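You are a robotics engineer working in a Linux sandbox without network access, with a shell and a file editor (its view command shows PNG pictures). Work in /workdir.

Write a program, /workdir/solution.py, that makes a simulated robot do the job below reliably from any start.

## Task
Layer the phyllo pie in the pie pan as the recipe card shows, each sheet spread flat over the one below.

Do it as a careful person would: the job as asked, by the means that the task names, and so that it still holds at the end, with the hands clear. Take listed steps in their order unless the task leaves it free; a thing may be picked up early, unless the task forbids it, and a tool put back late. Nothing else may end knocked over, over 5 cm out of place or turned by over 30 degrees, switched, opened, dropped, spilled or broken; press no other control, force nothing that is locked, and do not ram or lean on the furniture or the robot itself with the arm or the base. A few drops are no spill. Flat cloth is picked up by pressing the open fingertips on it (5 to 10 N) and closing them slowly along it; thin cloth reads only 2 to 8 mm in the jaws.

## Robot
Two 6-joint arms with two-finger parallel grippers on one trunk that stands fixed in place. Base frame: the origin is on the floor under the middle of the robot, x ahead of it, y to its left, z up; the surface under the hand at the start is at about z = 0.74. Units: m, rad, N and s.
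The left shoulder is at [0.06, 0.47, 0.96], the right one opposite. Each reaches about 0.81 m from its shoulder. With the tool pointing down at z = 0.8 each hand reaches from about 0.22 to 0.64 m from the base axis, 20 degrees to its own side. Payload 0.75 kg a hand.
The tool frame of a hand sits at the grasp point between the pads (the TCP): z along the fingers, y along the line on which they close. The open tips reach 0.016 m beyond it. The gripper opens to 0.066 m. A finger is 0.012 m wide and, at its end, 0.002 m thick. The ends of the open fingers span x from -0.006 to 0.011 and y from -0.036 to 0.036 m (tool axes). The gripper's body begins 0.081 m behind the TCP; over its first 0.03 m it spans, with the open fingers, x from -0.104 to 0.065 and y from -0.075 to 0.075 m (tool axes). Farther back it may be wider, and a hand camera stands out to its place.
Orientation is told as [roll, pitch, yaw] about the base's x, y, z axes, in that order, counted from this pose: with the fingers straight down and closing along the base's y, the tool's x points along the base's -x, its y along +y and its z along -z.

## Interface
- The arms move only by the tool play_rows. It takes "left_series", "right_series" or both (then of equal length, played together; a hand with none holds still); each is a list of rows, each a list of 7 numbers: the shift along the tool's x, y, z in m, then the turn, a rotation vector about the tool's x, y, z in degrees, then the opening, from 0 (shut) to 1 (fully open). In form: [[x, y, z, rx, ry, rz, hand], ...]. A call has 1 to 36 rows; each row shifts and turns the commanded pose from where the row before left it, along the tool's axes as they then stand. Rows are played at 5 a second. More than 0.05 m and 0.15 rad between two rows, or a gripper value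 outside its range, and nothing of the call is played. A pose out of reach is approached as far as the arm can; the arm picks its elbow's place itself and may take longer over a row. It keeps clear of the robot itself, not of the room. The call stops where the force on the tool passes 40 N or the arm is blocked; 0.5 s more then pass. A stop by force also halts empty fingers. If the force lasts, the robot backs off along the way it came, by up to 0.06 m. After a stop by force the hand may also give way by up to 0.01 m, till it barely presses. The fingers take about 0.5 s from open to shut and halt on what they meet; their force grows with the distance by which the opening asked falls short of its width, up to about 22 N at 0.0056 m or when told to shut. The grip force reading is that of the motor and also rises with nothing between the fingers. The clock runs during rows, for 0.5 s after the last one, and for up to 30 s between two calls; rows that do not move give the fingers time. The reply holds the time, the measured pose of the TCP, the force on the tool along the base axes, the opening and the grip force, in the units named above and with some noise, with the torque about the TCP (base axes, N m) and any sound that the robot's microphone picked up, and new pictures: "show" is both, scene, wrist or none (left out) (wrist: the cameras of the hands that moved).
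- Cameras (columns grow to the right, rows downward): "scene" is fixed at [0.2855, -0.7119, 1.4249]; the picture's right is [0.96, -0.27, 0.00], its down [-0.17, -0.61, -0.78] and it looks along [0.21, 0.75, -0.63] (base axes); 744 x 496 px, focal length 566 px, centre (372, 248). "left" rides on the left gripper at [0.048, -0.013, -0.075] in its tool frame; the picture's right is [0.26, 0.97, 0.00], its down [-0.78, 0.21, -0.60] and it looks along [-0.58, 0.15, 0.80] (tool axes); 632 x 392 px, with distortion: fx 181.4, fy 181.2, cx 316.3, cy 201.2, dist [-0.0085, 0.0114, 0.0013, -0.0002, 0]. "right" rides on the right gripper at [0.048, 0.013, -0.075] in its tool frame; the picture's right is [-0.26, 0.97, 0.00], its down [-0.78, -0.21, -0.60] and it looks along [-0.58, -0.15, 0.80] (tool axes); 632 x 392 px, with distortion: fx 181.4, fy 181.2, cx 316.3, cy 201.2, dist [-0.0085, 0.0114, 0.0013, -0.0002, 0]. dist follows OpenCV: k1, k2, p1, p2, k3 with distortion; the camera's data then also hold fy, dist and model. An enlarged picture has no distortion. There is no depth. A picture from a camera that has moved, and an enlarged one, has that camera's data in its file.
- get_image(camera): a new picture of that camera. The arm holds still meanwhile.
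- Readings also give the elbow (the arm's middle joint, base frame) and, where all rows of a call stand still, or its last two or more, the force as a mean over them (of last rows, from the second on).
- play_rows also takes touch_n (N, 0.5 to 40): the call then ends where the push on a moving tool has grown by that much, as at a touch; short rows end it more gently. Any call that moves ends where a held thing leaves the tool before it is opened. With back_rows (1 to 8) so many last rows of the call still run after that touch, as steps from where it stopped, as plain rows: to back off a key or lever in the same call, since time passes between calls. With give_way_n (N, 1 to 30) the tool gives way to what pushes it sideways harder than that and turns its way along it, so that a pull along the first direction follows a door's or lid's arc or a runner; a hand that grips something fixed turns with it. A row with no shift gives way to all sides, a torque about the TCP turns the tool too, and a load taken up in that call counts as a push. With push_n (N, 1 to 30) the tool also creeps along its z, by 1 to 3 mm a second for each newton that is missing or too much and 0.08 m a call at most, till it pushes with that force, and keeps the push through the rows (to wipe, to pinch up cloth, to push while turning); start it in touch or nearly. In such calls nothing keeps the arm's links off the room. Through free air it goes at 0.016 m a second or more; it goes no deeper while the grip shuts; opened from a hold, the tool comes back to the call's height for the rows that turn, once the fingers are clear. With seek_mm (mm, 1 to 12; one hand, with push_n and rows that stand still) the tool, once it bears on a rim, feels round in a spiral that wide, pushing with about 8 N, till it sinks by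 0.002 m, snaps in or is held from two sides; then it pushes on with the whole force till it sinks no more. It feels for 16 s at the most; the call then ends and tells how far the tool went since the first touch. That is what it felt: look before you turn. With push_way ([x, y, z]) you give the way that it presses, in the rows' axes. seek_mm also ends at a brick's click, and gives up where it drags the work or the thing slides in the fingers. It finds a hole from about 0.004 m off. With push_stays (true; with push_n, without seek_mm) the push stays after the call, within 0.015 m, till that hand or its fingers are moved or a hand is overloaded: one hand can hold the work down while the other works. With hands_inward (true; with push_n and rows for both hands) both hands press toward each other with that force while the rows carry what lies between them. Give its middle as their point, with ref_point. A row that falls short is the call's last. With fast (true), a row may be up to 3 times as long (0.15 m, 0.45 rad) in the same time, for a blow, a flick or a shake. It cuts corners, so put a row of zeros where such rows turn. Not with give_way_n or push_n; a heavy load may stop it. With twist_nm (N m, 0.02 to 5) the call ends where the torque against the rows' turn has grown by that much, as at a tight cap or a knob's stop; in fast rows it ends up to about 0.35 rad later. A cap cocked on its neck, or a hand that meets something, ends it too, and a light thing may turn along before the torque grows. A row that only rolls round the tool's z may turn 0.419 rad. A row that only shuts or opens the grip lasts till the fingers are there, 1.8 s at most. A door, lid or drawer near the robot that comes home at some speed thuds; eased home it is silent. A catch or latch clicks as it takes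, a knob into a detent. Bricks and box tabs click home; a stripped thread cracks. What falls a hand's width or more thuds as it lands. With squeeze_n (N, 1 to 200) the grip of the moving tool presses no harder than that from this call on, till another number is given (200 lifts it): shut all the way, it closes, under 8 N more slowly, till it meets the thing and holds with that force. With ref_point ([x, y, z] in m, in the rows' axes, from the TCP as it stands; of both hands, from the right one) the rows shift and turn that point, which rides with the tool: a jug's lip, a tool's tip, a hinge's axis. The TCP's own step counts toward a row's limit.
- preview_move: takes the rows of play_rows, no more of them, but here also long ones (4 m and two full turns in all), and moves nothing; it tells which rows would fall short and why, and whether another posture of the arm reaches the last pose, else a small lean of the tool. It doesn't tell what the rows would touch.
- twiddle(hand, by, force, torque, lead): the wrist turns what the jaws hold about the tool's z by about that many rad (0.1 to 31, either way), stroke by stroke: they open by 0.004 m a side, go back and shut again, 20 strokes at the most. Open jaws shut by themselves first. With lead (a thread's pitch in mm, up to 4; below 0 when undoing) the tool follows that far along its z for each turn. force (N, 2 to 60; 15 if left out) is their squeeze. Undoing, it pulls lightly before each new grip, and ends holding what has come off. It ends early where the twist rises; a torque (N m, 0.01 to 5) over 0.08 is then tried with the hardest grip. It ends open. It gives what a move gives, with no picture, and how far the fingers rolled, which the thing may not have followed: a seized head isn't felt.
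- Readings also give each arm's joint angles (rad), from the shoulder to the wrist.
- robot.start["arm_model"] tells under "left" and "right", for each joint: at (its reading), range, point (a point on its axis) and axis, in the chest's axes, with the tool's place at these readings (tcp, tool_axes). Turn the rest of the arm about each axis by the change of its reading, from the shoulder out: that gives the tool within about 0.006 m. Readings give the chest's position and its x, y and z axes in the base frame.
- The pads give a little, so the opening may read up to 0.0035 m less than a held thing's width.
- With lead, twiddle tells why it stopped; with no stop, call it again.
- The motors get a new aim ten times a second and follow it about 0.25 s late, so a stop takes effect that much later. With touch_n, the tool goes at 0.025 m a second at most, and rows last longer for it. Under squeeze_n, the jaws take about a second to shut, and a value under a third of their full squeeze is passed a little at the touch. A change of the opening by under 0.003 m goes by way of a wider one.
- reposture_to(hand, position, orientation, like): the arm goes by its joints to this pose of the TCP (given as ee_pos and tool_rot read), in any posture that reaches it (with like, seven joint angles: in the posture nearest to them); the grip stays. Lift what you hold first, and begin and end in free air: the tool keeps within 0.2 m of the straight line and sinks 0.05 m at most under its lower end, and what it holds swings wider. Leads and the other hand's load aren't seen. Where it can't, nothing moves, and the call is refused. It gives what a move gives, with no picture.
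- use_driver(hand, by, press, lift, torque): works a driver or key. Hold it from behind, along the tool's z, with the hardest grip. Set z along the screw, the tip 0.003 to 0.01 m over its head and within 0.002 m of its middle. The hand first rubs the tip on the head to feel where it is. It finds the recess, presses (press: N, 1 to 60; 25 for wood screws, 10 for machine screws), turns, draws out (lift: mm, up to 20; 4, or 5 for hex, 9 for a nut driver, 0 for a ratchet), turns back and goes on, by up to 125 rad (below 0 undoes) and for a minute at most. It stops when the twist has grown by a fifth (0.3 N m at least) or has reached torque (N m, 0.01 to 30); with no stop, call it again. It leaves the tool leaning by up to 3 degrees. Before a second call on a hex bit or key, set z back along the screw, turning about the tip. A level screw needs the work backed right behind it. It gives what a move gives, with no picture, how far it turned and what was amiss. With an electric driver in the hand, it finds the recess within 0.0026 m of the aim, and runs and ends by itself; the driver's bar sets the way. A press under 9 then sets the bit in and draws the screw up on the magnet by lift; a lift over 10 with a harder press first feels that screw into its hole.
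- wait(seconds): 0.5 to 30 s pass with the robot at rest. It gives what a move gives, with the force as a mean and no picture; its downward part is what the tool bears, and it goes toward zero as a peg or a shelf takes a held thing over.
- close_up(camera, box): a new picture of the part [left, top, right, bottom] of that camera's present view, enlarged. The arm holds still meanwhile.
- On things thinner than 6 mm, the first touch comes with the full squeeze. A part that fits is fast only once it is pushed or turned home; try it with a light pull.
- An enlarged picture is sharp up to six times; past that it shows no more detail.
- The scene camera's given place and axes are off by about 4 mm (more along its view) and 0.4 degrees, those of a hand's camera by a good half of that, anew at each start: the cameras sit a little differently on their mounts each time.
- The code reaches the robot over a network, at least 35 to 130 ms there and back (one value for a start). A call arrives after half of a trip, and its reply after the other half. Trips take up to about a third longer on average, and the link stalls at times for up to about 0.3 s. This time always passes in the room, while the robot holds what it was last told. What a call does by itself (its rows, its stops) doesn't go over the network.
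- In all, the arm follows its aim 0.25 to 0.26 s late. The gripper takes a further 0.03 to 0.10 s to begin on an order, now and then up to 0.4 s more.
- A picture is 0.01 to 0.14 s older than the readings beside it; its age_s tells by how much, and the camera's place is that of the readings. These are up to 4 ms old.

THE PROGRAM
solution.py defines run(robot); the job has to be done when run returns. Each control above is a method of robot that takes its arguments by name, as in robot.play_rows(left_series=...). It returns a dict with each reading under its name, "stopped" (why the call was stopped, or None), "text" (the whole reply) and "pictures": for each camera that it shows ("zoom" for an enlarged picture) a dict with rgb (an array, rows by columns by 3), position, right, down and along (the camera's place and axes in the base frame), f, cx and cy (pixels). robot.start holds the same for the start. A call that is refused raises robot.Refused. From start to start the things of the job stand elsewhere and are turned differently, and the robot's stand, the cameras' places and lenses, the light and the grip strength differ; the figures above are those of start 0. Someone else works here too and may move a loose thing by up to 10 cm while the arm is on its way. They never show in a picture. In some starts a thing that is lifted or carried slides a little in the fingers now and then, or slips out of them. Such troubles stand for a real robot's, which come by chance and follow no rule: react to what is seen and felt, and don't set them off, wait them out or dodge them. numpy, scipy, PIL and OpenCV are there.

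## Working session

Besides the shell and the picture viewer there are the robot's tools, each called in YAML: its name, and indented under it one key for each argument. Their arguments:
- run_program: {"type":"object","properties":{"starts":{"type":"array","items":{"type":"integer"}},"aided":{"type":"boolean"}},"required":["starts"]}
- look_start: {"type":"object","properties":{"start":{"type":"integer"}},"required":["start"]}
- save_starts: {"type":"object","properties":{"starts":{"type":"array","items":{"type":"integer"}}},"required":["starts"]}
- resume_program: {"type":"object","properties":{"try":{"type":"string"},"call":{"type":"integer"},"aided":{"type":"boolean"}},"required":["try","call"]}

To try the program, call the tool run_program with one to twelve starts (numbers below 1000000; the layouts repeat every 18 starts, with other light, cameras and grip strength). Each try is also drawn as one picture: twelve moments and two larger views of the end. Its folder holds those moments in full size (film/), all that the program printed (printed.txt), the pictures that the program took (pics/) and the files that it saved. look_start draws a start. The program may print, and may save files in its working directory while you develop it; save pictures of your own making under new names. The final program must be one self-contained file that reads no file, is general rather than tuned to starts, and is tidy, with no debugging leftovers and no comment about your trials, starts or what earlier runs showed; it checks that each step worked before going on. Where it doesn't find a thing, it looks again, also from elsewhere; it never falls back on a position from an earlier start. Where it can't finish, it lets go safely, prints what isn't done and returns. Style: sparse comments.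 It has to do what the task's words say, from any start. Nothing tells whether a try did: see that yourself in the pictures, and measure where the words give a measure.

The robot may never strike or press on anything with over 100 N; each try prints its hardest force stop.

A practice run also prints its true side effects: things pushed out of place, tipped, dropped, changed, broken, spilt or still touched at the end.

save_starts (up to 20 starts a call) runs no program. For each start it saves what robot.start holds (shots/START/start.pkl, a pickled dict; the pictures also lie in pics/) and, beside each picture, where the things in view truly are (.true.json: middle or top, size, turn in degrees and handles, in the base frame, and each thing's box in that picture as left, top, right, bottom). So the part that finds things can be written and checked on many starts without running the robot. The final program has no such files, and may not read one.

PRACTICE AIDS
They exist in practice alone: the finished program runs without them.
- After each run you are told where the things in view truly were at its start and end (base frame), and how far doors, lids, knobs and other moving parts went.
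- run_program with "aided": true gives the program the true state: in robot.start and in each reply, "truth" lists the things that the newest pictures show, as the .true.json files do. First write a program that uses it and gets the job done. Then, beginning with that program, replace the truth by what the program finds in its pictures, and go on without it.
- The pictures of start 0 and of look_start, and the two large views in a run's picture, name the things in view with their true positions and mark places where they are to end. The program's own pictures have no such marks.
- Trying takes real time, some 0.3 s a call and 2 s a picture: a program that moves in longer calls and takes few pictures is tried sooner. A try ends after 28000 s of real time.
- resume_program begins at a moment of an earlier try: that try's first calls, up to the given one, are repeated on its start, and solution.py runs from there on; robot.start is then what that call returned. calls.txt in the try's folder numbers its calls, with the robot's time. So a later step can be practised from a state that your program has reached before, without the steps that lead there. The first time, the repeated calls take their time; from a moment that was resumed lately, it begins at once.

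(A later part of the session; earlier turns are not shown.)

View /workdir/start0/pics/000_scene.png

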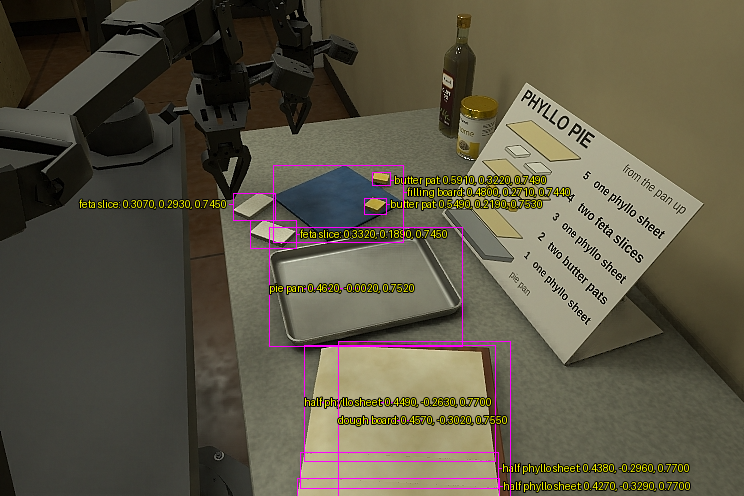

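```bash
cd /workdir; wc -l src/*.py; cat src/a_core.py
```

```text
  242 src/a_core.py
  373 src/b_see.py
  165 src/c_plan.py
  256 src/d_main.py
 1036 total
"""Layers the phyllo pie: each sheet is taken by a corner and drawn into the pan."""
from collections import namedtuple
from contextlib import suppress
from functools import partial
from itertools import permutations, product

import cv2
import numpy as np
from scipy.interpolate import PchipInterpolator
from scipy.ndimage import gaussian_filter1d, maximum_filter, maximum_filter1d, minimum_filter1d
from scipy.optimize import least_squares
from scipy.spatial.transform import Rotation

rad, norm = np.radians, np.linalg.norm
UP = np.array([0., 0., 1.])
POINT_DOWN = np.diag([-1., 1., -1.])

TABLE, RIM, PAN_FLOOR, BOARD_TOP = 0.74, 0.764, 0.744, 0.77
PAN, BOARD, SHEET = (0.29, 0.225), (0.23, 0.27), (0.242, 0.178)
SIZES = {'pan': (0.284, 0.219, RIM - TABLE), 'board': (*BOARD, 0.015), 'sheet': (*SHEET, 0.001), 'mat': (0.2, 0.2, 0.008),
         'butter': (0.034, 0.034, 0.010), 'feta': (0.078, 0.046, 0.011)}
RECIPE = ('sheet', 'butter', 'sheet', 'feta', 'sheet')

SHOULDER = {'left': np.array([0.06, 0.47, 0.96]), 'right': np.array([0.06, -0.47, 0.96])}
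SIDE = {'left': 1, 'right': -1}
UPPER_ARM, FOREARM, WRIST, ELBOW_SET = 0.3059, 0.300, 0.1997, 0.197
JAW, TIP = 0.066, 0.016
STAND_FRONT, STAND_TOP = 0.172, 0.83


# ---------------------------------------------------------------- geometry

def turn(vector):
    return Rotation.from_rotvec(vector).as_matrix()


def turn_of(R):
    return Rotation.from_matrix(R).as_rotvec()


def yawed(angle):
    return turn(angle * UP)


def unit(v):
    return v / norm(v, axis=-1, keepdims=True)


def dot(a, b):
    return (a * b).sum(-1)


def wrap(angle, period=2 * np.pi):
    return (angle + period / 2) % period - period / 2


def pointing(azimuth, pitch=0.):
    azimuth, pitch = np.broadcast_arrays(azimuth, pitch)
    return np.stack([np.cos(pitch) * np.cos(azimuth), np.cos(pitch) * np.sin(azimuth), -np.sin(pitch)], -1)


def frame(z, y):
    """Tool axes with this z, closing as nearly as possible along y."""
    y = unit(y - z * dot(y, z)[..., None])
    return np.stack([np.cross(y, z), y, z], -1)


def facing(azimuth, pitch):
    """Tool axes with the fingertips level with each other."""
    return frame(pointing(azimuth, pitch), pointing(np.asarray(azimuth) + np.pi / 2))


def place(pose, points, z=0.):
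    """Points given in the frame of a thing at pose (x, y, yaw), in the base frame."""
    points = np.asarray(points, float)
    if points.shape[-1] == 2:
        points = np.concatenate([points, np.zeros_like(points[..., :1])], -1)
    return points @ yawed(pose[2]).T + [pose[0], pose[1], z]


def local(pose, points):
    return (points - np.array([pose[0], pose[1], 0.])) @ yawed(pose[2])


def carried(pose, old, new):
    """Where a thing at pose gets to by the motion that takes old to new."""
    return np.r_[place(new, local(old, pose))[:2], pose[2] + new[2] - old[2]]


def within(pose, size, points, margin=0.):
    q = np.abs(local(pose, points))
    return (q[..., 0] < size[0] / 2 + margin) & (q[..., 1] < size[1] / 2 + margin)


def joints(side, p, R):
    """Joint angles (shoulder to wrist) and the wrist's distance from the shoulder."""
    d = p - WRIST * R[..., 2] - SHOULDER[side]
    far = norm(d, axis=-1)
    r = np.clip(far, 0.05, UPPER_ARM + FOREARM - 1e-4)
    azimuth, polar = np.arctan2(d[..., 1], d[..., 0]), np.arccos(d[..., 2] / far)
    upper = polar - np.arccos((UPPER_ARM ** 2 + r * r - FOREARM ** 2) / (2 * UPPER_ARM * r))
    fore = polar + np.arccos((FOREARM ** 2 + r * r - UPPER_ARM ** 2) / (2 * FOREARM * r))
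    M = np.swapaxes(facing(azimuth, fore - np.pi / 2), -1, -2) @ R
    s, q2 = -SIDE[side], upper - ELBOW_SET
    return np.stack([s * azimuth, q2, fore - q2, s * np.arctan2(M[..., 1, 2], M[..., 0, 2]),
                     np.arccos(np.clip(M[..., 2, 2], -1, 1)), s * np.arctan2(M[..., 2, 1], -M[..., 2, 0])], -1), far


def strain(side, p, R):
    """How far a pose lies beyond the arm's comfortable range; zero inside it."""
    q, far = joints(side, p, R)
    q = np.degrees(q)
    over = [(far - 0.592) / 0.005, (0.2 - far) / 0.01, (q[..., 1] - 66) / 3, (12 - q[..., 4]) / 4,
            (q[..., 4] - 119) / 3, (abs(q[..., 3]) - 150) / 8, (abs(q[..., 5]) - 160) / 5]
    return np.clip(over, 0, None).sum(0)


def reachable(side, p, R, limit=0.598):
    d = p - WRIST * R[:, 2] - SHOULDER[side]
    bend = np.arccos(d[2] / norm(d)) - ELBOW_SET - rad(68.5)
    limit = min(limit, (UPPER_ARM + FOREARM) * np.cos(max(bend, 0.)))
    return p - unit(d) * max(0., norm(d) - limit)


def shell(*spans):
    axes = [np.linspace(a, b, int((b - a) / 0.018) + 2) for a, b in spans]
    grid = np.stack(np.meshgrid(*axes), -1).reshape(-1, 3)
    return grid[((grid == grid.min(0)) | (grid == grid.max(0))).any(1)]


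PALM = np.vstack([shell((-.02, .02), (-.075, .075), (-.1, -.071)), shell((.03, .064), (-.024, .024), (-.094, -.071)),
                  shell((-.116, -.03), (-.025, .025), (-.138, -.093)), shell((-.03, .03), (-.03, .03), (-.22, -.1))])


def hand_points(width):
    fingers = [(a * min(.006 + .33 * t, .027), b * (width / 2 + c * min(.002 + .42 * t, .026)), TIP - t)
               for t in np.linspace(0, .085, 11) for a in (-1, 1) for b in (-1, 1) for c in (0, 1)]
    return np.vstack([PALM, fingers])


# ---------------------------------------------------------------- arms

class Arm:
    """Moves one hand through poses, making up for the sag and friction of its joints."""

    def __init__(self, robot, side):
        self.robot, self.side, self.reply = robot, side, robot.start
        self.opening = min(1., self.width / JAW)
        self.shift, self.twist, self.white = np.zeros(3), np.eye(3), None
        self.resync()

    @property
    def width(self):
        return self.reply[self.side + '_width']

    def reading(self):
        R = Rotation.from_euler('xyz', self.reply[self.side + '_tool_rot']).as_matrix() @ POINT_DOWN
        return np.array(self.reply[self.side + '_ee_pos'], float), R

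    def pose(self):
        p, R = self.reading()
        return p + self.shift, R @ self.twist

    def true_goal(self):
        return self.goal[0] + self.shift, self.goal[1] @ self.twist

    def resync(self):
        self.goal = self.command = self.reading()
        self.lift, self.trim = np.zeros(2), np.zeros(3)

    def aim(self, p, R, before, lift):
        q = joints(self.side, p, R)[0]
        shoulder, azimuth = SHOULDER[self.side], -SIDE[self.side] * q[0]
        out, axis = pointing(azimuth), pointing(azimuth - np.pi / 2)
        elbow = shoulder + UPPER_ARM * pointing(azimuth, q[1] + ELBOW_SET - np.pi / 2)
        weight = p - 0.1 * R[:, 2]
        sag = rad([3.5 * (weight - shoulder) @ out, 3.8 * (weight - elbow) @ out]).clip(1e-3)
        lift = np.clip(lift - 8 * (q - before)[1:3] / sag, 0, 1)
        for centre, angle in ((elbow, lift[1] * sag[1]), (shoulder, lift[0] * sag[0])):
            T = turn(angle * axis)
            p, R = centre + T @ (p - centre), T @ R
        return reachable(self.side, p + self.trim, R, 0.601), R, q, lift

    def rows(self, path, step, swing):
        (p, R), (pc, Rc), opening, lift = self.goal, self.command, self.opening, self.lift
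        q, out = joints(self.side, p, R)[0], []
        for p1, R1, *rest in path:
            R1 = R1 @ self.twist.T
            p1 = reachable(self.side, p1 - self.shift, R1)
            opening1, change = rest[0] if rest else opening, turn_of(R.T @ R1)
            count = int(np.ceil(max(norm(p1 - p) / step, norm(change) / swing, abs(opening1 - opening) / 0.2, 1)))
            for t in np.arange(1, count + 1) / count:
                Rg = R @ turn(change * t)
                pg = reachable(self.side, p + (p1 - p) * t, Rg)
                grip = float(np.clip(opening + (opening1 - opening) * t, 0, 1))
                pn, Rn, q, lift = self.aim(pg, Rg, q, lift)
                d, r = pn - pc, turn_of(Rc.T @ Rn)
                parts = int(np.ceil(max(norm(d) / 0.048, norm(r) / 0.145, 1e-9)))
                for _ in range(parts):
                    row = [float(x) for x in (*(Rc.T @ d / parts), *np.degrees(r / parts), grip)]
                    pc, Rc = pc + d / parts, Rc @ turn(r / parts)
                    out.append((row, (pg, Rg), (pc, Rc), lift))
            p, R, opening = p1, R1, opening1
        return out

    def play(self, rows, **options):
        self.reply = self.robot.play_rows(**{self.side + '_series': rows}, **options)

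    def move(self, path, step=0.025, swing=0.11, learn=0., **options):
        """Follows (position, axes[, opening]) poses; False where the hand did not get through."""
        rows = self.rows(path, step, swing)
        for i in range(0, len(rows), 36):
            part = rows[i:i + 36]
            self.play([r[0] for r in part], **options)
            row, self.goal, self.command, self.lift = part[-1]
            self.opening = row[6]
            miss = self.reading()[0] - self.goal[0]
            if self.reply['stopped'] or norm(miss) > 0.035 or 'out of reach' in self.reply['text']:
                self.resync()
                return False
        if learn and norm(miss) < 0.015:
            trim = self.trim - learn * miss
            self.trim = trim * min(1., 0.012 / max(norm(trim), 1e-9))
        return True

    def grip(self, opening, rows=3, **options):
        self.opening = float(opening)
        self.play([[0.] * 6 + [self.opening]] * rows, **options)

    def jump(self, p, R):
        """Goes through free air by the joints."""
        self.shift, self.twist = np.zeros(3), np.eye(3)
        p = reachable(self.side, p, R)
        like = np.insert(joints(self.side, p, R)[0], 2, 0.)
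        orientation = Rotation.from_matrix(R @ POINT_DOWN).as_euler('xyz')
        self.reply = self.robot.reposture_to(hand=self.side, position=p.tolist(), orientation=orientation.tolist(),
                                             like=like.tolist())
        self.resync()
        if self.reply['stopped']:
            return False
        self.goal = self.command = (p, R)
        return True
```

```bash
cd /workdir; cat src/c_plan.py
```

```text
# ---------------------------------------------------------------- planning

CORNER = np.array([-SHEET[0] / 2, SHEET[1] / 2])
GRIP_Z, BITE, ENTRY = 0.782, 0.019, 0.025
ASKEW = -np.arctan2(SHEET[1], SHEET[0])
DRAG_HEIGHT, DROP_HEIGHT, LAST_PULL, OVERSHOOT = 0.12, 0.026, 0.05, 0.02
VIA, SWEEP, BOW = (0.03, -0.1), rad(-22), 0.01
Plan = namedtuple('Plan', 'cost side flip tips axes')
Grip = namedtuple('Grip', 'cost width take put')


def overlap(p, R, width, pan, board, outside, inside, room=0.02):
    """How deep the hand would stand in the room's things, given the heights in and around the pan."""
    P = p[..., None, :] + hand_points(width) @ np.swapaxes(R, -1, -2)
    floor = np.where(within(pan, PAN, P, 0.006), max(outside, RIM + 0.006), outside)
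    floor[within(pan, PAN, P, -0.02)] = inside
    floor[within(board, BOARD, P, 0.002)] = BOARD_TOP + 0.004
    floor[P[..., 0] < STAND_FRONT + room] = STAND_TOP + 0.035
    card = np.minimum(TABLE + (local(pan, P)[..., 0] - 0.15) / 0.3, 1.03)
    floor = np.where(abs(local(pan, P)[..., 1]) < 0.2, np.maximum(floor, card), floor)
    return (floor - P[..., 2]).max(-1).clip(0, 0.03) / 0.002


def span(length, height, friction=0.45):
    """Ground covered by a strip that is lifted at one end and just begins to slide."""
    lying = np.linspace(length - 1e-3, 1e-3, 80)
    a, free = friction * lying, length - lying
    return np.interp(height, np.hypot(free, a) - a, lying + a * np.arcsinh(free / a))


def drag_path(sheet, held, pan, level):
    """The (fingertip, sheet's yaw, slope) along the way: over the rim corner first, then down along the diagonal.

    The way down bows to the left, so that the hanging near corner does not jam on the pan's right wall."""
    length = norm(CORNER + held)
    start, end = place(sheet, -CORNER, BOARD_TOP), place(pan, -CORNER, level)
    crossing, ahead = place(pan, -CORNER + VIA, RIM), end + LAST_PULL * pointing(pan[2] + ASKEW)
    keys = [(*start, sheet[2], GRIP_Z - BOARD_TOP),
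            (*(start + 0.2 * (crossing - start)), pan[2] + SWEEP, 0.9 * DRAG_HEIGHT),
            (*crossing, pan[2] + SWEEP, DRAG_HEIGHT),
            (*(ahead + OVERSHOOT * pointing(pan[2] + np.pi / 2)), pan[2], DRAG_HEIGHT),
            (*(end - 0.003 * pointing(pan[2] + ASKEW)), pan[2], DROP_HEIGHT)]
    stages = [(place(sheet, held, GRIP_Z), sheet[2], rad(35))]
    for k in range(1, 14):
        *tail, yaw, height = PchipInterpolator((0, 3, 6, 9, 13), keys)(k)
        aside = np.interp(k, (8, 10, 12, 13), (0, BOW, BOW, -0.002)) * pointing(pan[2] + np.pi / 2)
        tip = tail - span(length, height) * pointing(yaw + ASKEW) + height * UP + aside
        stages.append((tip, yaw, rad(np.interp(height, (DROP_HEIGHT, 0.13), (33, 55)))))
    return stages


def at_tip(tip, R, width=0., flip=1):
    """The TCP that puts the lower fingertip at tip."""
    return tip - TIP * R[..., 2] - flip * R[..., 1] * width / 2


def scoop_path(sheet, z):
    """The lower fingertip before the overhanging corner, under it, raising it and ready to grip."""
    e, slope = unit(z * (1, 1, 0)), -z[..., 2:]
    x, y = np.moveaxis(e @ yawed(sheet[2]), -1, 0)[:2]
    edge = place(sheet, CORNER + (0.010, -0.010)) - 0.010 * e / np.maximum(x, -y)[..., None]
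    low = np.maximum(0.763 - BITE * slope, TABLE + 0.007) * UP
    under = edge + BITE * np.sqrt(1 - slope ** 2) * e
    return (edge - ENTRY * e + low, under + low, under + 0.002 * e + 0.766 * UP, edge + (BITE + 0.003) * e + GRIP_Z * UP)


def cheapest(costs, links):
    total, back = costs[0], []
    for cost, link in zip(costs[1:], links):
        ways = total[:, None] + link
        back.append(ways.argmin(0))
        total = ways.min(0) + cost
    picks = [total.argmin()]
    for b in back[::-1]:
        picks.append(b[picks[-1]])
    return total.min(), picks[::-1]


def heading(z, normal):
    """Where a hand pointing along z would point if the sheet in its fingers were bent back flat."""
    flat = z - (z[..., 2] + dot(z, normal))[..., None] / (1 + normal[..., 2:]) * (normal + UP)
    return np.arctan2(flat[..., 1], flat[..., 0])


def plan_sheet(side, flip, sheet, board, pan, level, keep=None):
    """Chooses the hand's orientation all along the way; flip says which finger goes under the sheet.

    The sheet turns with the hand, so the hand has to lay it down at the angle at which it took it."""
    held = CORNER + (0.018, -0.016) if keep is None else local(sheet, scoop_path(sheet, keep)[-1])[:2]
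    stages = drag_path(sheet, held, pan, level)
    skew, pitch = (g.ravel() for g in np.meshgrid(np.arange(-130, 101, 8), (25, 30, 35, 40, 45, 51, 58, 65, 73)))
    z = pointing(sheet[2] + rad(skew), rad(pitch))
    axes = [frame(z, -flip * UP)]
    before, under = (at_tip(tip, axes[0], JAW, flip) for tip in scoop_path(sheet, z)[:2])
    trouble = [3 * strain(side, p, axes[0]) + overlap(p, axes[0], JAW, pan, board, TABLE + 0.005, level + 0.004)
               for p in (before, under)]
    costs = [10 * np.maximum(*trouble) + ((pitch - 38) / 10) ** 2 + ((skew + 30) / 30) ** 2
             + 1e3 * ((skew > 15) | (skew < -100) | (pitch > 60))]
    if keep is not None:
        costs[0] += 2e3 * (1 - z @ keep)
    wrists, angles = [joints(side, under, axes[0])[0][:, 3:]], []
    weights = np.r_[5, np.full(len(stages) - 5, 1), 2, 3, 5, 8]
    for i, (tip, yaw, slope) in enumerate(stages):
        normal = pointing(yaw + ASKEW, slope - np.pi / 2)
        last, R = i == len(stages) - 1, frame(z, -flip * normal)
        width = 0.04 if i == 0 else 0.02 * last
        p = at_tip(tip, R, width, flip)
        trouble = strain(side, p, R) + overlap(p, R, width, pan, board, RIM + 0.004, level + 0.004)
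        if last:
            trouble += overlap(p + retreat(R), R, width, pan, board, TABLE, TABLE, 0.008)
        costs.append(10 * trouble + weights[i] * (np.arcsin(np.clip(z @ normal, -1, 1)) / 0.5) ** 2)
        angles.append(heading(z, -flip * R[..., 1]) - yaw)
        wrists.append(joints(side, p, R)[0][:, 3:])
        axes.append(R)
    links = [2 * ((a[:, None] - b) ** 2).sum(-1) + 20 * (1 - z @ z.T) for a, b in zip(wrists, wrists[1:])]
    links[0] *= 0.6
    slack = rad(np.r_[2, np.full(len(stages) - 5, 12), 10, 7, 4, 2])
    cost, picks = min(cheapest(costs[:1] + [c + (wrap(a - angle) / s) ** 2 for c, a, s in zip(costs[1:], angles, slack)],
                               links) for angle in rad(np.arange(-80, 41, 5)))
    return Plan(cost, side, flip, [stage[0] for stage in stages], [R[k] for R, k in zip(axes, picks)])


def retreat(R):
    """The step that draws the fingers out from under a laid corner."""
    return 0.012 * UP - 0.035 * unit(R[..., 2] * (1, 1, 0))


def best_plan(*layout):
    return min((plan_sheet(side, flip, *layout) for side in SIDE for flip in (1, -1)), key=lambda plan: plan.cost)


def above(point, azimuth, pitch, R):
    """The TCP that has the fingertips just over the height of point, with the pads at it."""
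    return at_tip(point + (0.002 + 0.007 * np.cos(pitch)) * UP + 0.005 * np.cos(pitch) * pointing(azimuth), R)


def best_grip(item, others, pan, board, goal, keep=None):
    """The easiest way for the left hand to take a filling and set it down flat at goal."""
    middle, grips = place(item.pose, (0, 0)), []
    turns = pan[2] + rad(np.arange(-180, 180, 15))
    for pitch, room in product(rad((40, 45, 52, 60, 70, 80, 90)), (0.02, 0.012)):
        width, Rs = item.size[1] + room, facing(turns, pitch)
        ps = above(goal + 0.006 * UP, turns, pitch, Rs)
        putting = (10 * (strain('left', ps, Rs) + overlap(ps, Rs, width, pan, board, TABLE, TABLE))
                   + 3 * strain('left', ps + 0.07 * UP, Rs) + 2 * wrap(turns - pan[2], np.pi / 2) ** 2)
        for quarter, askew in product(range(0, 360, 90 if item.kind == 'butter' else 180), (0, -18, 18)):
            azimuth = item.pose[2] + rad(quarter + askew)
            sides = np.outer((0.5, -0.5), pointing(azimuth + np.pi / 2))
            over_mat = item.on.beyond(middle + sides * width).max(-1) < 0.008
            low = np.maximum(item.underside(middle + sides * item.size[1]), over_mat * (TABLE + item.on.thickness))
            R = turn(np.arctan2(low[0] - low[1], width) * pointing(azimuth)) @ facing(azimuth, pitch)
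            p = above(middle + low.mean() * UP, azimuth, pitch, R)
            cost = (10 * (strain('left', p, R) + overlap(p, R, width, pan, board, TABLE - 0.01, TABLE))
                    + 3 * strain('left', p + 0.08 * UP, R) + 4 * (np.pi / 2 - pitch) ** 2 - 150 * room + abs(askew))
            hand = p + hand_points(width) @ R.T
            for other in others:
                beside = hand[hand[:, 2] < other.underside(hand) + other.thickness + 0.003]
                cost += 4e3 * (0.004 - other.beyond(beside).max(-1)).max(initial=0)
            if keep is not None:
                cost += 50 * norm(turn_of(keep.T @ R)) ** 2
            costs = cost + putting + 0.3 * ((joints('left', ps, Rs)[0] - joints('left', p, R)[0])[:, 3:] ** 2).sum(1)
            grips.append(Grip(costs.min(), width, (p, R), (ps[costs.argmin()], Rs[costs.argmin()])))
    return min(grips, key=lambda grip: grip.cost)
```

```bash
cd /workdir; cat src/d_main.py
```

```text
# ---------------------------------------------------------------- the job

# Where the hands look from: x, y, z, azimuth and pitch of the left hand, mirrored for the right.
OUTLOOKS = ((0.245, 0.24, 1.25, -10, 72), (0.22, 0.29, 1.29, -15, 68), (0.24, 0.33, 1.2, -15, 74),
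            (0.33, 0.3, 1.22, -20, 76))
SLOTS = (0.05, -0.05)
GRIPPED = {'butter': (0.029, 0.036), 'feta': (0.035, 0.0445)}
TRIES = 5


class Trouble(Exception):
    pass


class Cook:
    def __init__(self, robot):
        self.robot, self.arms = robot, {side: Arm(robot, side) for side in SIDE}
        self.outlooks = dict.fromkeys(SIDE)
        self.views = self.board = self.mat = self.pan = None
        self.level = PAN_FLOOR

    def look(self, side):
        return View(self.robot.get_image(camera=side)['pictures'][side], self.arms[side])

    def go(self, side, pose):
        arm, self.outlooks[side] = self.arms[side], None
        for _ in range(2):
            with suppress(self.robot.Refused):
                if arm.jump(*pose):
                    return
            arm.move([raised(arm.pose(), 0.08)])
        raise Trouble(f'the {side} arm was stopped on its way')

    def withdraw(self, outlook=OUTLOOKS[0]):
        x, y, z, azimuth, pitch = outlook
        for side, arm in sorted(self.arms.items(), key=lambda item: -item[1].pose()[0][2]):
            if self.outlooks[side] != outlook:
                self.go(side, (np.array([x, SIDE[side] * y, z]), facing(SIDE[side] * rad(azimuth), rad(pitch))))
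                arm.grip(0, 1)
                self.outlooks[side] = outlook

    def survey(self, wanted='the pan', find=lambda: True, first=0):
        """Looks over the table, from one place after another until find() gives something."""
        for i in range(len(OUTLOOKS)):
            self.withdraw(OUTLOOKS[(first + i) % len(OUTLOOKS)])
            self.views = [self.look(side) for side in SIDE]
            room = find_room(self.views, self.pan and (self.board, self.mat, self.pan))
            if room:
                self.board, self.mat, self.pan = room
                found = find()
                if found:
                    return found
        raise Trouble(f'cannot see {wanted}')

    def close_look(self, view, things, reaches, support=0.5):
        """Locates the hand among the things; False if the first of them is not where it was."""
        before = things[0].pose.copy()
        fit(self.views + [view], list(dict.fromkeys(things + [self.board, self.mat, self.pan])), reaches)
        if view.supports[0] < support or norm(view.fix[3:]) > 0.02 or norm((things[0].pose - before)[:2]) > 0.03:
            return False
        view.correct_arm()
        return True

    def give_up(self):
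        """Opens the hands where they are and takes them away."""
        with suppress(Trouble, self.robot.Refused):
            for side, arm in self.arms.items():
                if self.outlooks[side] is None:
                    arm.grip(1)
            self.withdraw()

    # ------------------------------------------------------------ sheets

    def scoop(self, sheet):
        """Slips one finger under the sheet's overhanging corner and shuts; gives the plan if the corner is held."""
        def poses(height=0.):
            R = plan.axes[0]
            return [(at_tip(tip + height * UP, R, JAW, plan.flip), R) for tip in scoop_path(sheet.pose, R[:, 2])]

        plan = best_plan(sheet.pose, self.board.pose, self.pan.pose, self.level)
        arm = self.arms[plan.side]
        self.go(plan.side, (at_tip(plan.tips[-1] + 0.12 * UP, plan.axes[-1]), plan.axes[-1]))
        view = self.look(plan.side)
        if not self.close_look(view, [self.pan], (20, 10, 5, 4), 0.25):
            return None
        self.views.append(view)
        self.go(plan.side, poses(0.11)[0])
        arm.move([(*poses(0.09)[0], 1.), poses(0.07)[0]], step=0.02, squeeze_n=200)
        for height, reaches in ((0.03, (30, 15, 8, 4)), (0., (12, 6, 4))):
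            if not self.close_look(self.look(plan.side), [sheet], reaches):
                arm.move([poses(0.11)[0]])
                return None
            plan = plan_sheet(plan.side, plan.flip, sheet.pose, self.board.pose, self.pan.pose, self.level,
                              plan.axes[0][:, 2])
            arm.move([poses(height)[0]], step=0.015, learn=0.7)
        tip, R = scoop_path(sheet.pose, plan.axes[0][:, 2])[-1], plan.axes[1]
        closing = [(at_tip(tip + 0.003 * UP * (w < 0.6), R, w * JAW, plan.flip), R, w) for w in (0.6, 0.45, 0.3, 0.15, 0.)]
        if arm.move(poses()[1:2], step=0.008) and arm.move(poses()[2:] + closing, step=0.008):
            arm.grip(0, 2, squeeze_n=6)
            if holds_sheet(arm):
                return plan
        self.let_go(arm)

    def let_go(self, arm):
        """Opens a little and draws the fingers out from under the sheet."""
        p, R = arm.true_goal()
        flip, opening = -np.sign(R[2, 1]), max(arm.opening, 0.3)
        tip = p + TIP * R[:, 2] + flip * R[:, 1] * arm.opening * JAW / 2
        steps = [(0, (arm.opening + opening) / 2), (0, opening), (retreat(R), opening)]
        arm.move([(at_tip(tip + step, R, w * JAW, flip), R, w) for step, w in steps], step=0.012)
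        arm.move([raised(arm.true_goal(), 0.1)], step=0.015)

    def drag(self, plan):
        arm = self.arms[plan.side]
        path = [(at_tip(tip, R), R) for tip, R in zip(plan.tips[1:], plan.axes[2:])]
        for i in range(0, len(path), 4):
            if i >= len(path) / 3:
                self.views[-1].correct_arm()
            arm.move(path[i:i + 4], step=0.012, swing=0.07)
            if not holds_sheet(arm):
                break
        self.let_go(arm)

    def lies_spread(self, below, taken):
        """Whether dough fills the pan and hides the filling below, and the sheet taken is gone from the board."""
        rest = find_top_sheet(self.views, self.board)
        return (filled(self.views, self.pan, self.level) > 0.8 and (not rest or rest.pose[1] < taken.pose[1] - 0.015)
                and not (below and fillings_in_pan(self.views, below, self.pan, self.level - SIZES[below][2])))

    def add_sheet(self, below):
        for attempt in range(TRIES):
            sheet = self.survey('a sheet on the board', lambda: find_top_sheet(self.views, self.board), attempt)
            plan = self.scoop(sheet)
            if plan:
                self.drag(plan)
                self.survey('the sheet lie spread in the pan', lambda: self.lies_spread(below, sheet))
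                self.level += SIZES['sheet'][2]
                return
        raise Trouble('cannot get hold of the sheet')

    # ------------------------------------------------------------ fillings

    def loose_fillings(self, kind):
        found = find_fillings(self.views[0], kind, self.mat, [self.board, self.pan])
        fit(self.views[::-1], found + [self.board, self.mat, self.pan], (4, 3))
        return [filling for filling in found if filling.support > 0.55]

    def slot(self, offset):
        return place(self.pan.pose, (offset, 0), self.level)

    def spot(self, view, item, others, reaches):
        """Finds the filling again from close by; False if it is gone."""
        before = self.mat.pose
        fit(self.views + [view], [self.mat, self.board, self.pan], 3 * np.array(reaches))
        for filling in [item] + others:
            filling.pose = filling.guess = carried(filling.pose, before, self.mat.pose)
        view.supports = None
        near = filling_near(view, item.kind, item.pose, 0.04)
        if near:
            item.pose = item.guess = near[1]
        return self.close_look(view, [item] + others, reaches, 0.4)

    def pick(self, item, others, offset):
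        """Takes the filling gently; gives the grip if it is held."""
        def choose(keep=None):
            return best_grip(item, others, self.pan.pose, self.board.pose, self.slot(offset), keep)

        arm, grip = self.arms['left'], choose()
        self.go('left', raised(grip.take, 0.11))
        arm.move([(*raised(grip.take, 0.085), 1.), raised(grip.take, 0.07)], step=0.015)
        for height, reaches in ((0.035, (15, 8, 4)), (0.018, (10, 5, 4))):
            if not self.spot(self.look('left'), item, others, reaches):
                arm.move([raised(grip.take, 0.11)])
                return None
            grip = choose(grip.take[1])
            arm.move([raised(grip.take, height + 0.02), raised(grip.take, height)], step=0.015, learn=0.7)
        opening = min(1., grip.width / JAW)
        arm.move([(*raised(grip.take, 0.016), opening), grip.take], step=0.006, learn=0.5)
        for height in (0., 0.003, 0.006):
            if height:
                arm.move([raised(grip.take, height)])
            arm.grip(0, 8, squeeze_n=3)
            if arm.width < GRIPPED[item.kind][1]:
                break
        held = holds(arm, item)
        if not held:
            arm.grip(opening)
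        arm.move([raised(grip.take, 0.09)], step=0.015)
        return grip if held and holds(arm, item) else None

    def put(self, item, grip):
        arm = self.arms['left']
        arm.move([raised(grip.put, 0.09), raised(grip.put, 0.03)], learn=0.7)
        held = holds(arm, item)
        if held:
            arm.move([grip.put], step=0.006)
        arm.grip(min(1., (item.size[1] + 0.012) / JAW))
        arm.move([raised(arm.true_goal(), 0.1)], step=0.015)
        return held

    def take_stock(self, kind, begun):
        """The free slots in the pan and the fillings to go there; None if the count does not add up."""
        free = list(SLOTS)
        for x, _ in fillings_in_pan(self.views, kind, self.pan, self.level)[:len(SLOTS)]:
            free.remove(min(free, key=lambda offset: abs(offset - x)))
        items = self.loose_fillings(kind)
        if len(items) == len(free) or (items and free and not begun):
            return free, items[:len(free)]

    def add_fillings(self, kind):
        brought = 0
        for tries in range(len(SLOTS) + TRIES):
            free, items = self.survey(f'all the {kind}', lambda: self.take_stock(kind, brought), tries - brought)
            if not free:
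                self.level += SIZES[kind][2]
                return
            around = items + (self.loose_fillings('feta') if kind == 'butter' else [])
            beside = {item: [other for other in around if other is not item] for item in items}
            cost = {(item, offset): best_grip(item, beside[item], self.pan.pose, self.board.pose, self.slot(offset)).cost
                    for item in items for offset in free}
            pairs = min((list(zip(items, order)) for order in permutations(free)), key=lambda ps: sum(map(cost.get, ps)))
            item, offset = min(pairs, key=cost.get)
            grip = self.pick(item, beside[item], offset)
            if grip and self.put(item, grip):
                brought += 1
        raise Trouble(f'cannot bring the {kind} into the pan')


def raised(pose, height):
    return pose[0] + height * UP, pose[1]


def holds_sheet(arm):
    return 0.0004 < arm.width < 0.01


def holds(arm, item):
    return GRIPPED[item.kind][0] < arm.width < GRIPPED[item.kind][1]


def run(robot):
    cook, below = Cook(robot), None
    for done, layer in enumerate(RECIPE):
        try:
            if layer == 'sheet':
                cook.add_sheet(below)
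            else:
                cook.add_fillings(layer)
        except (Trouble, robot.Refused) as trouble:
            print(f'Stopped: {trouble}. Not done: {", ".join(RECIPE[done:])}.')
            cook.give_up()
            return
        below = layer
    print('The pie is layered.')
```

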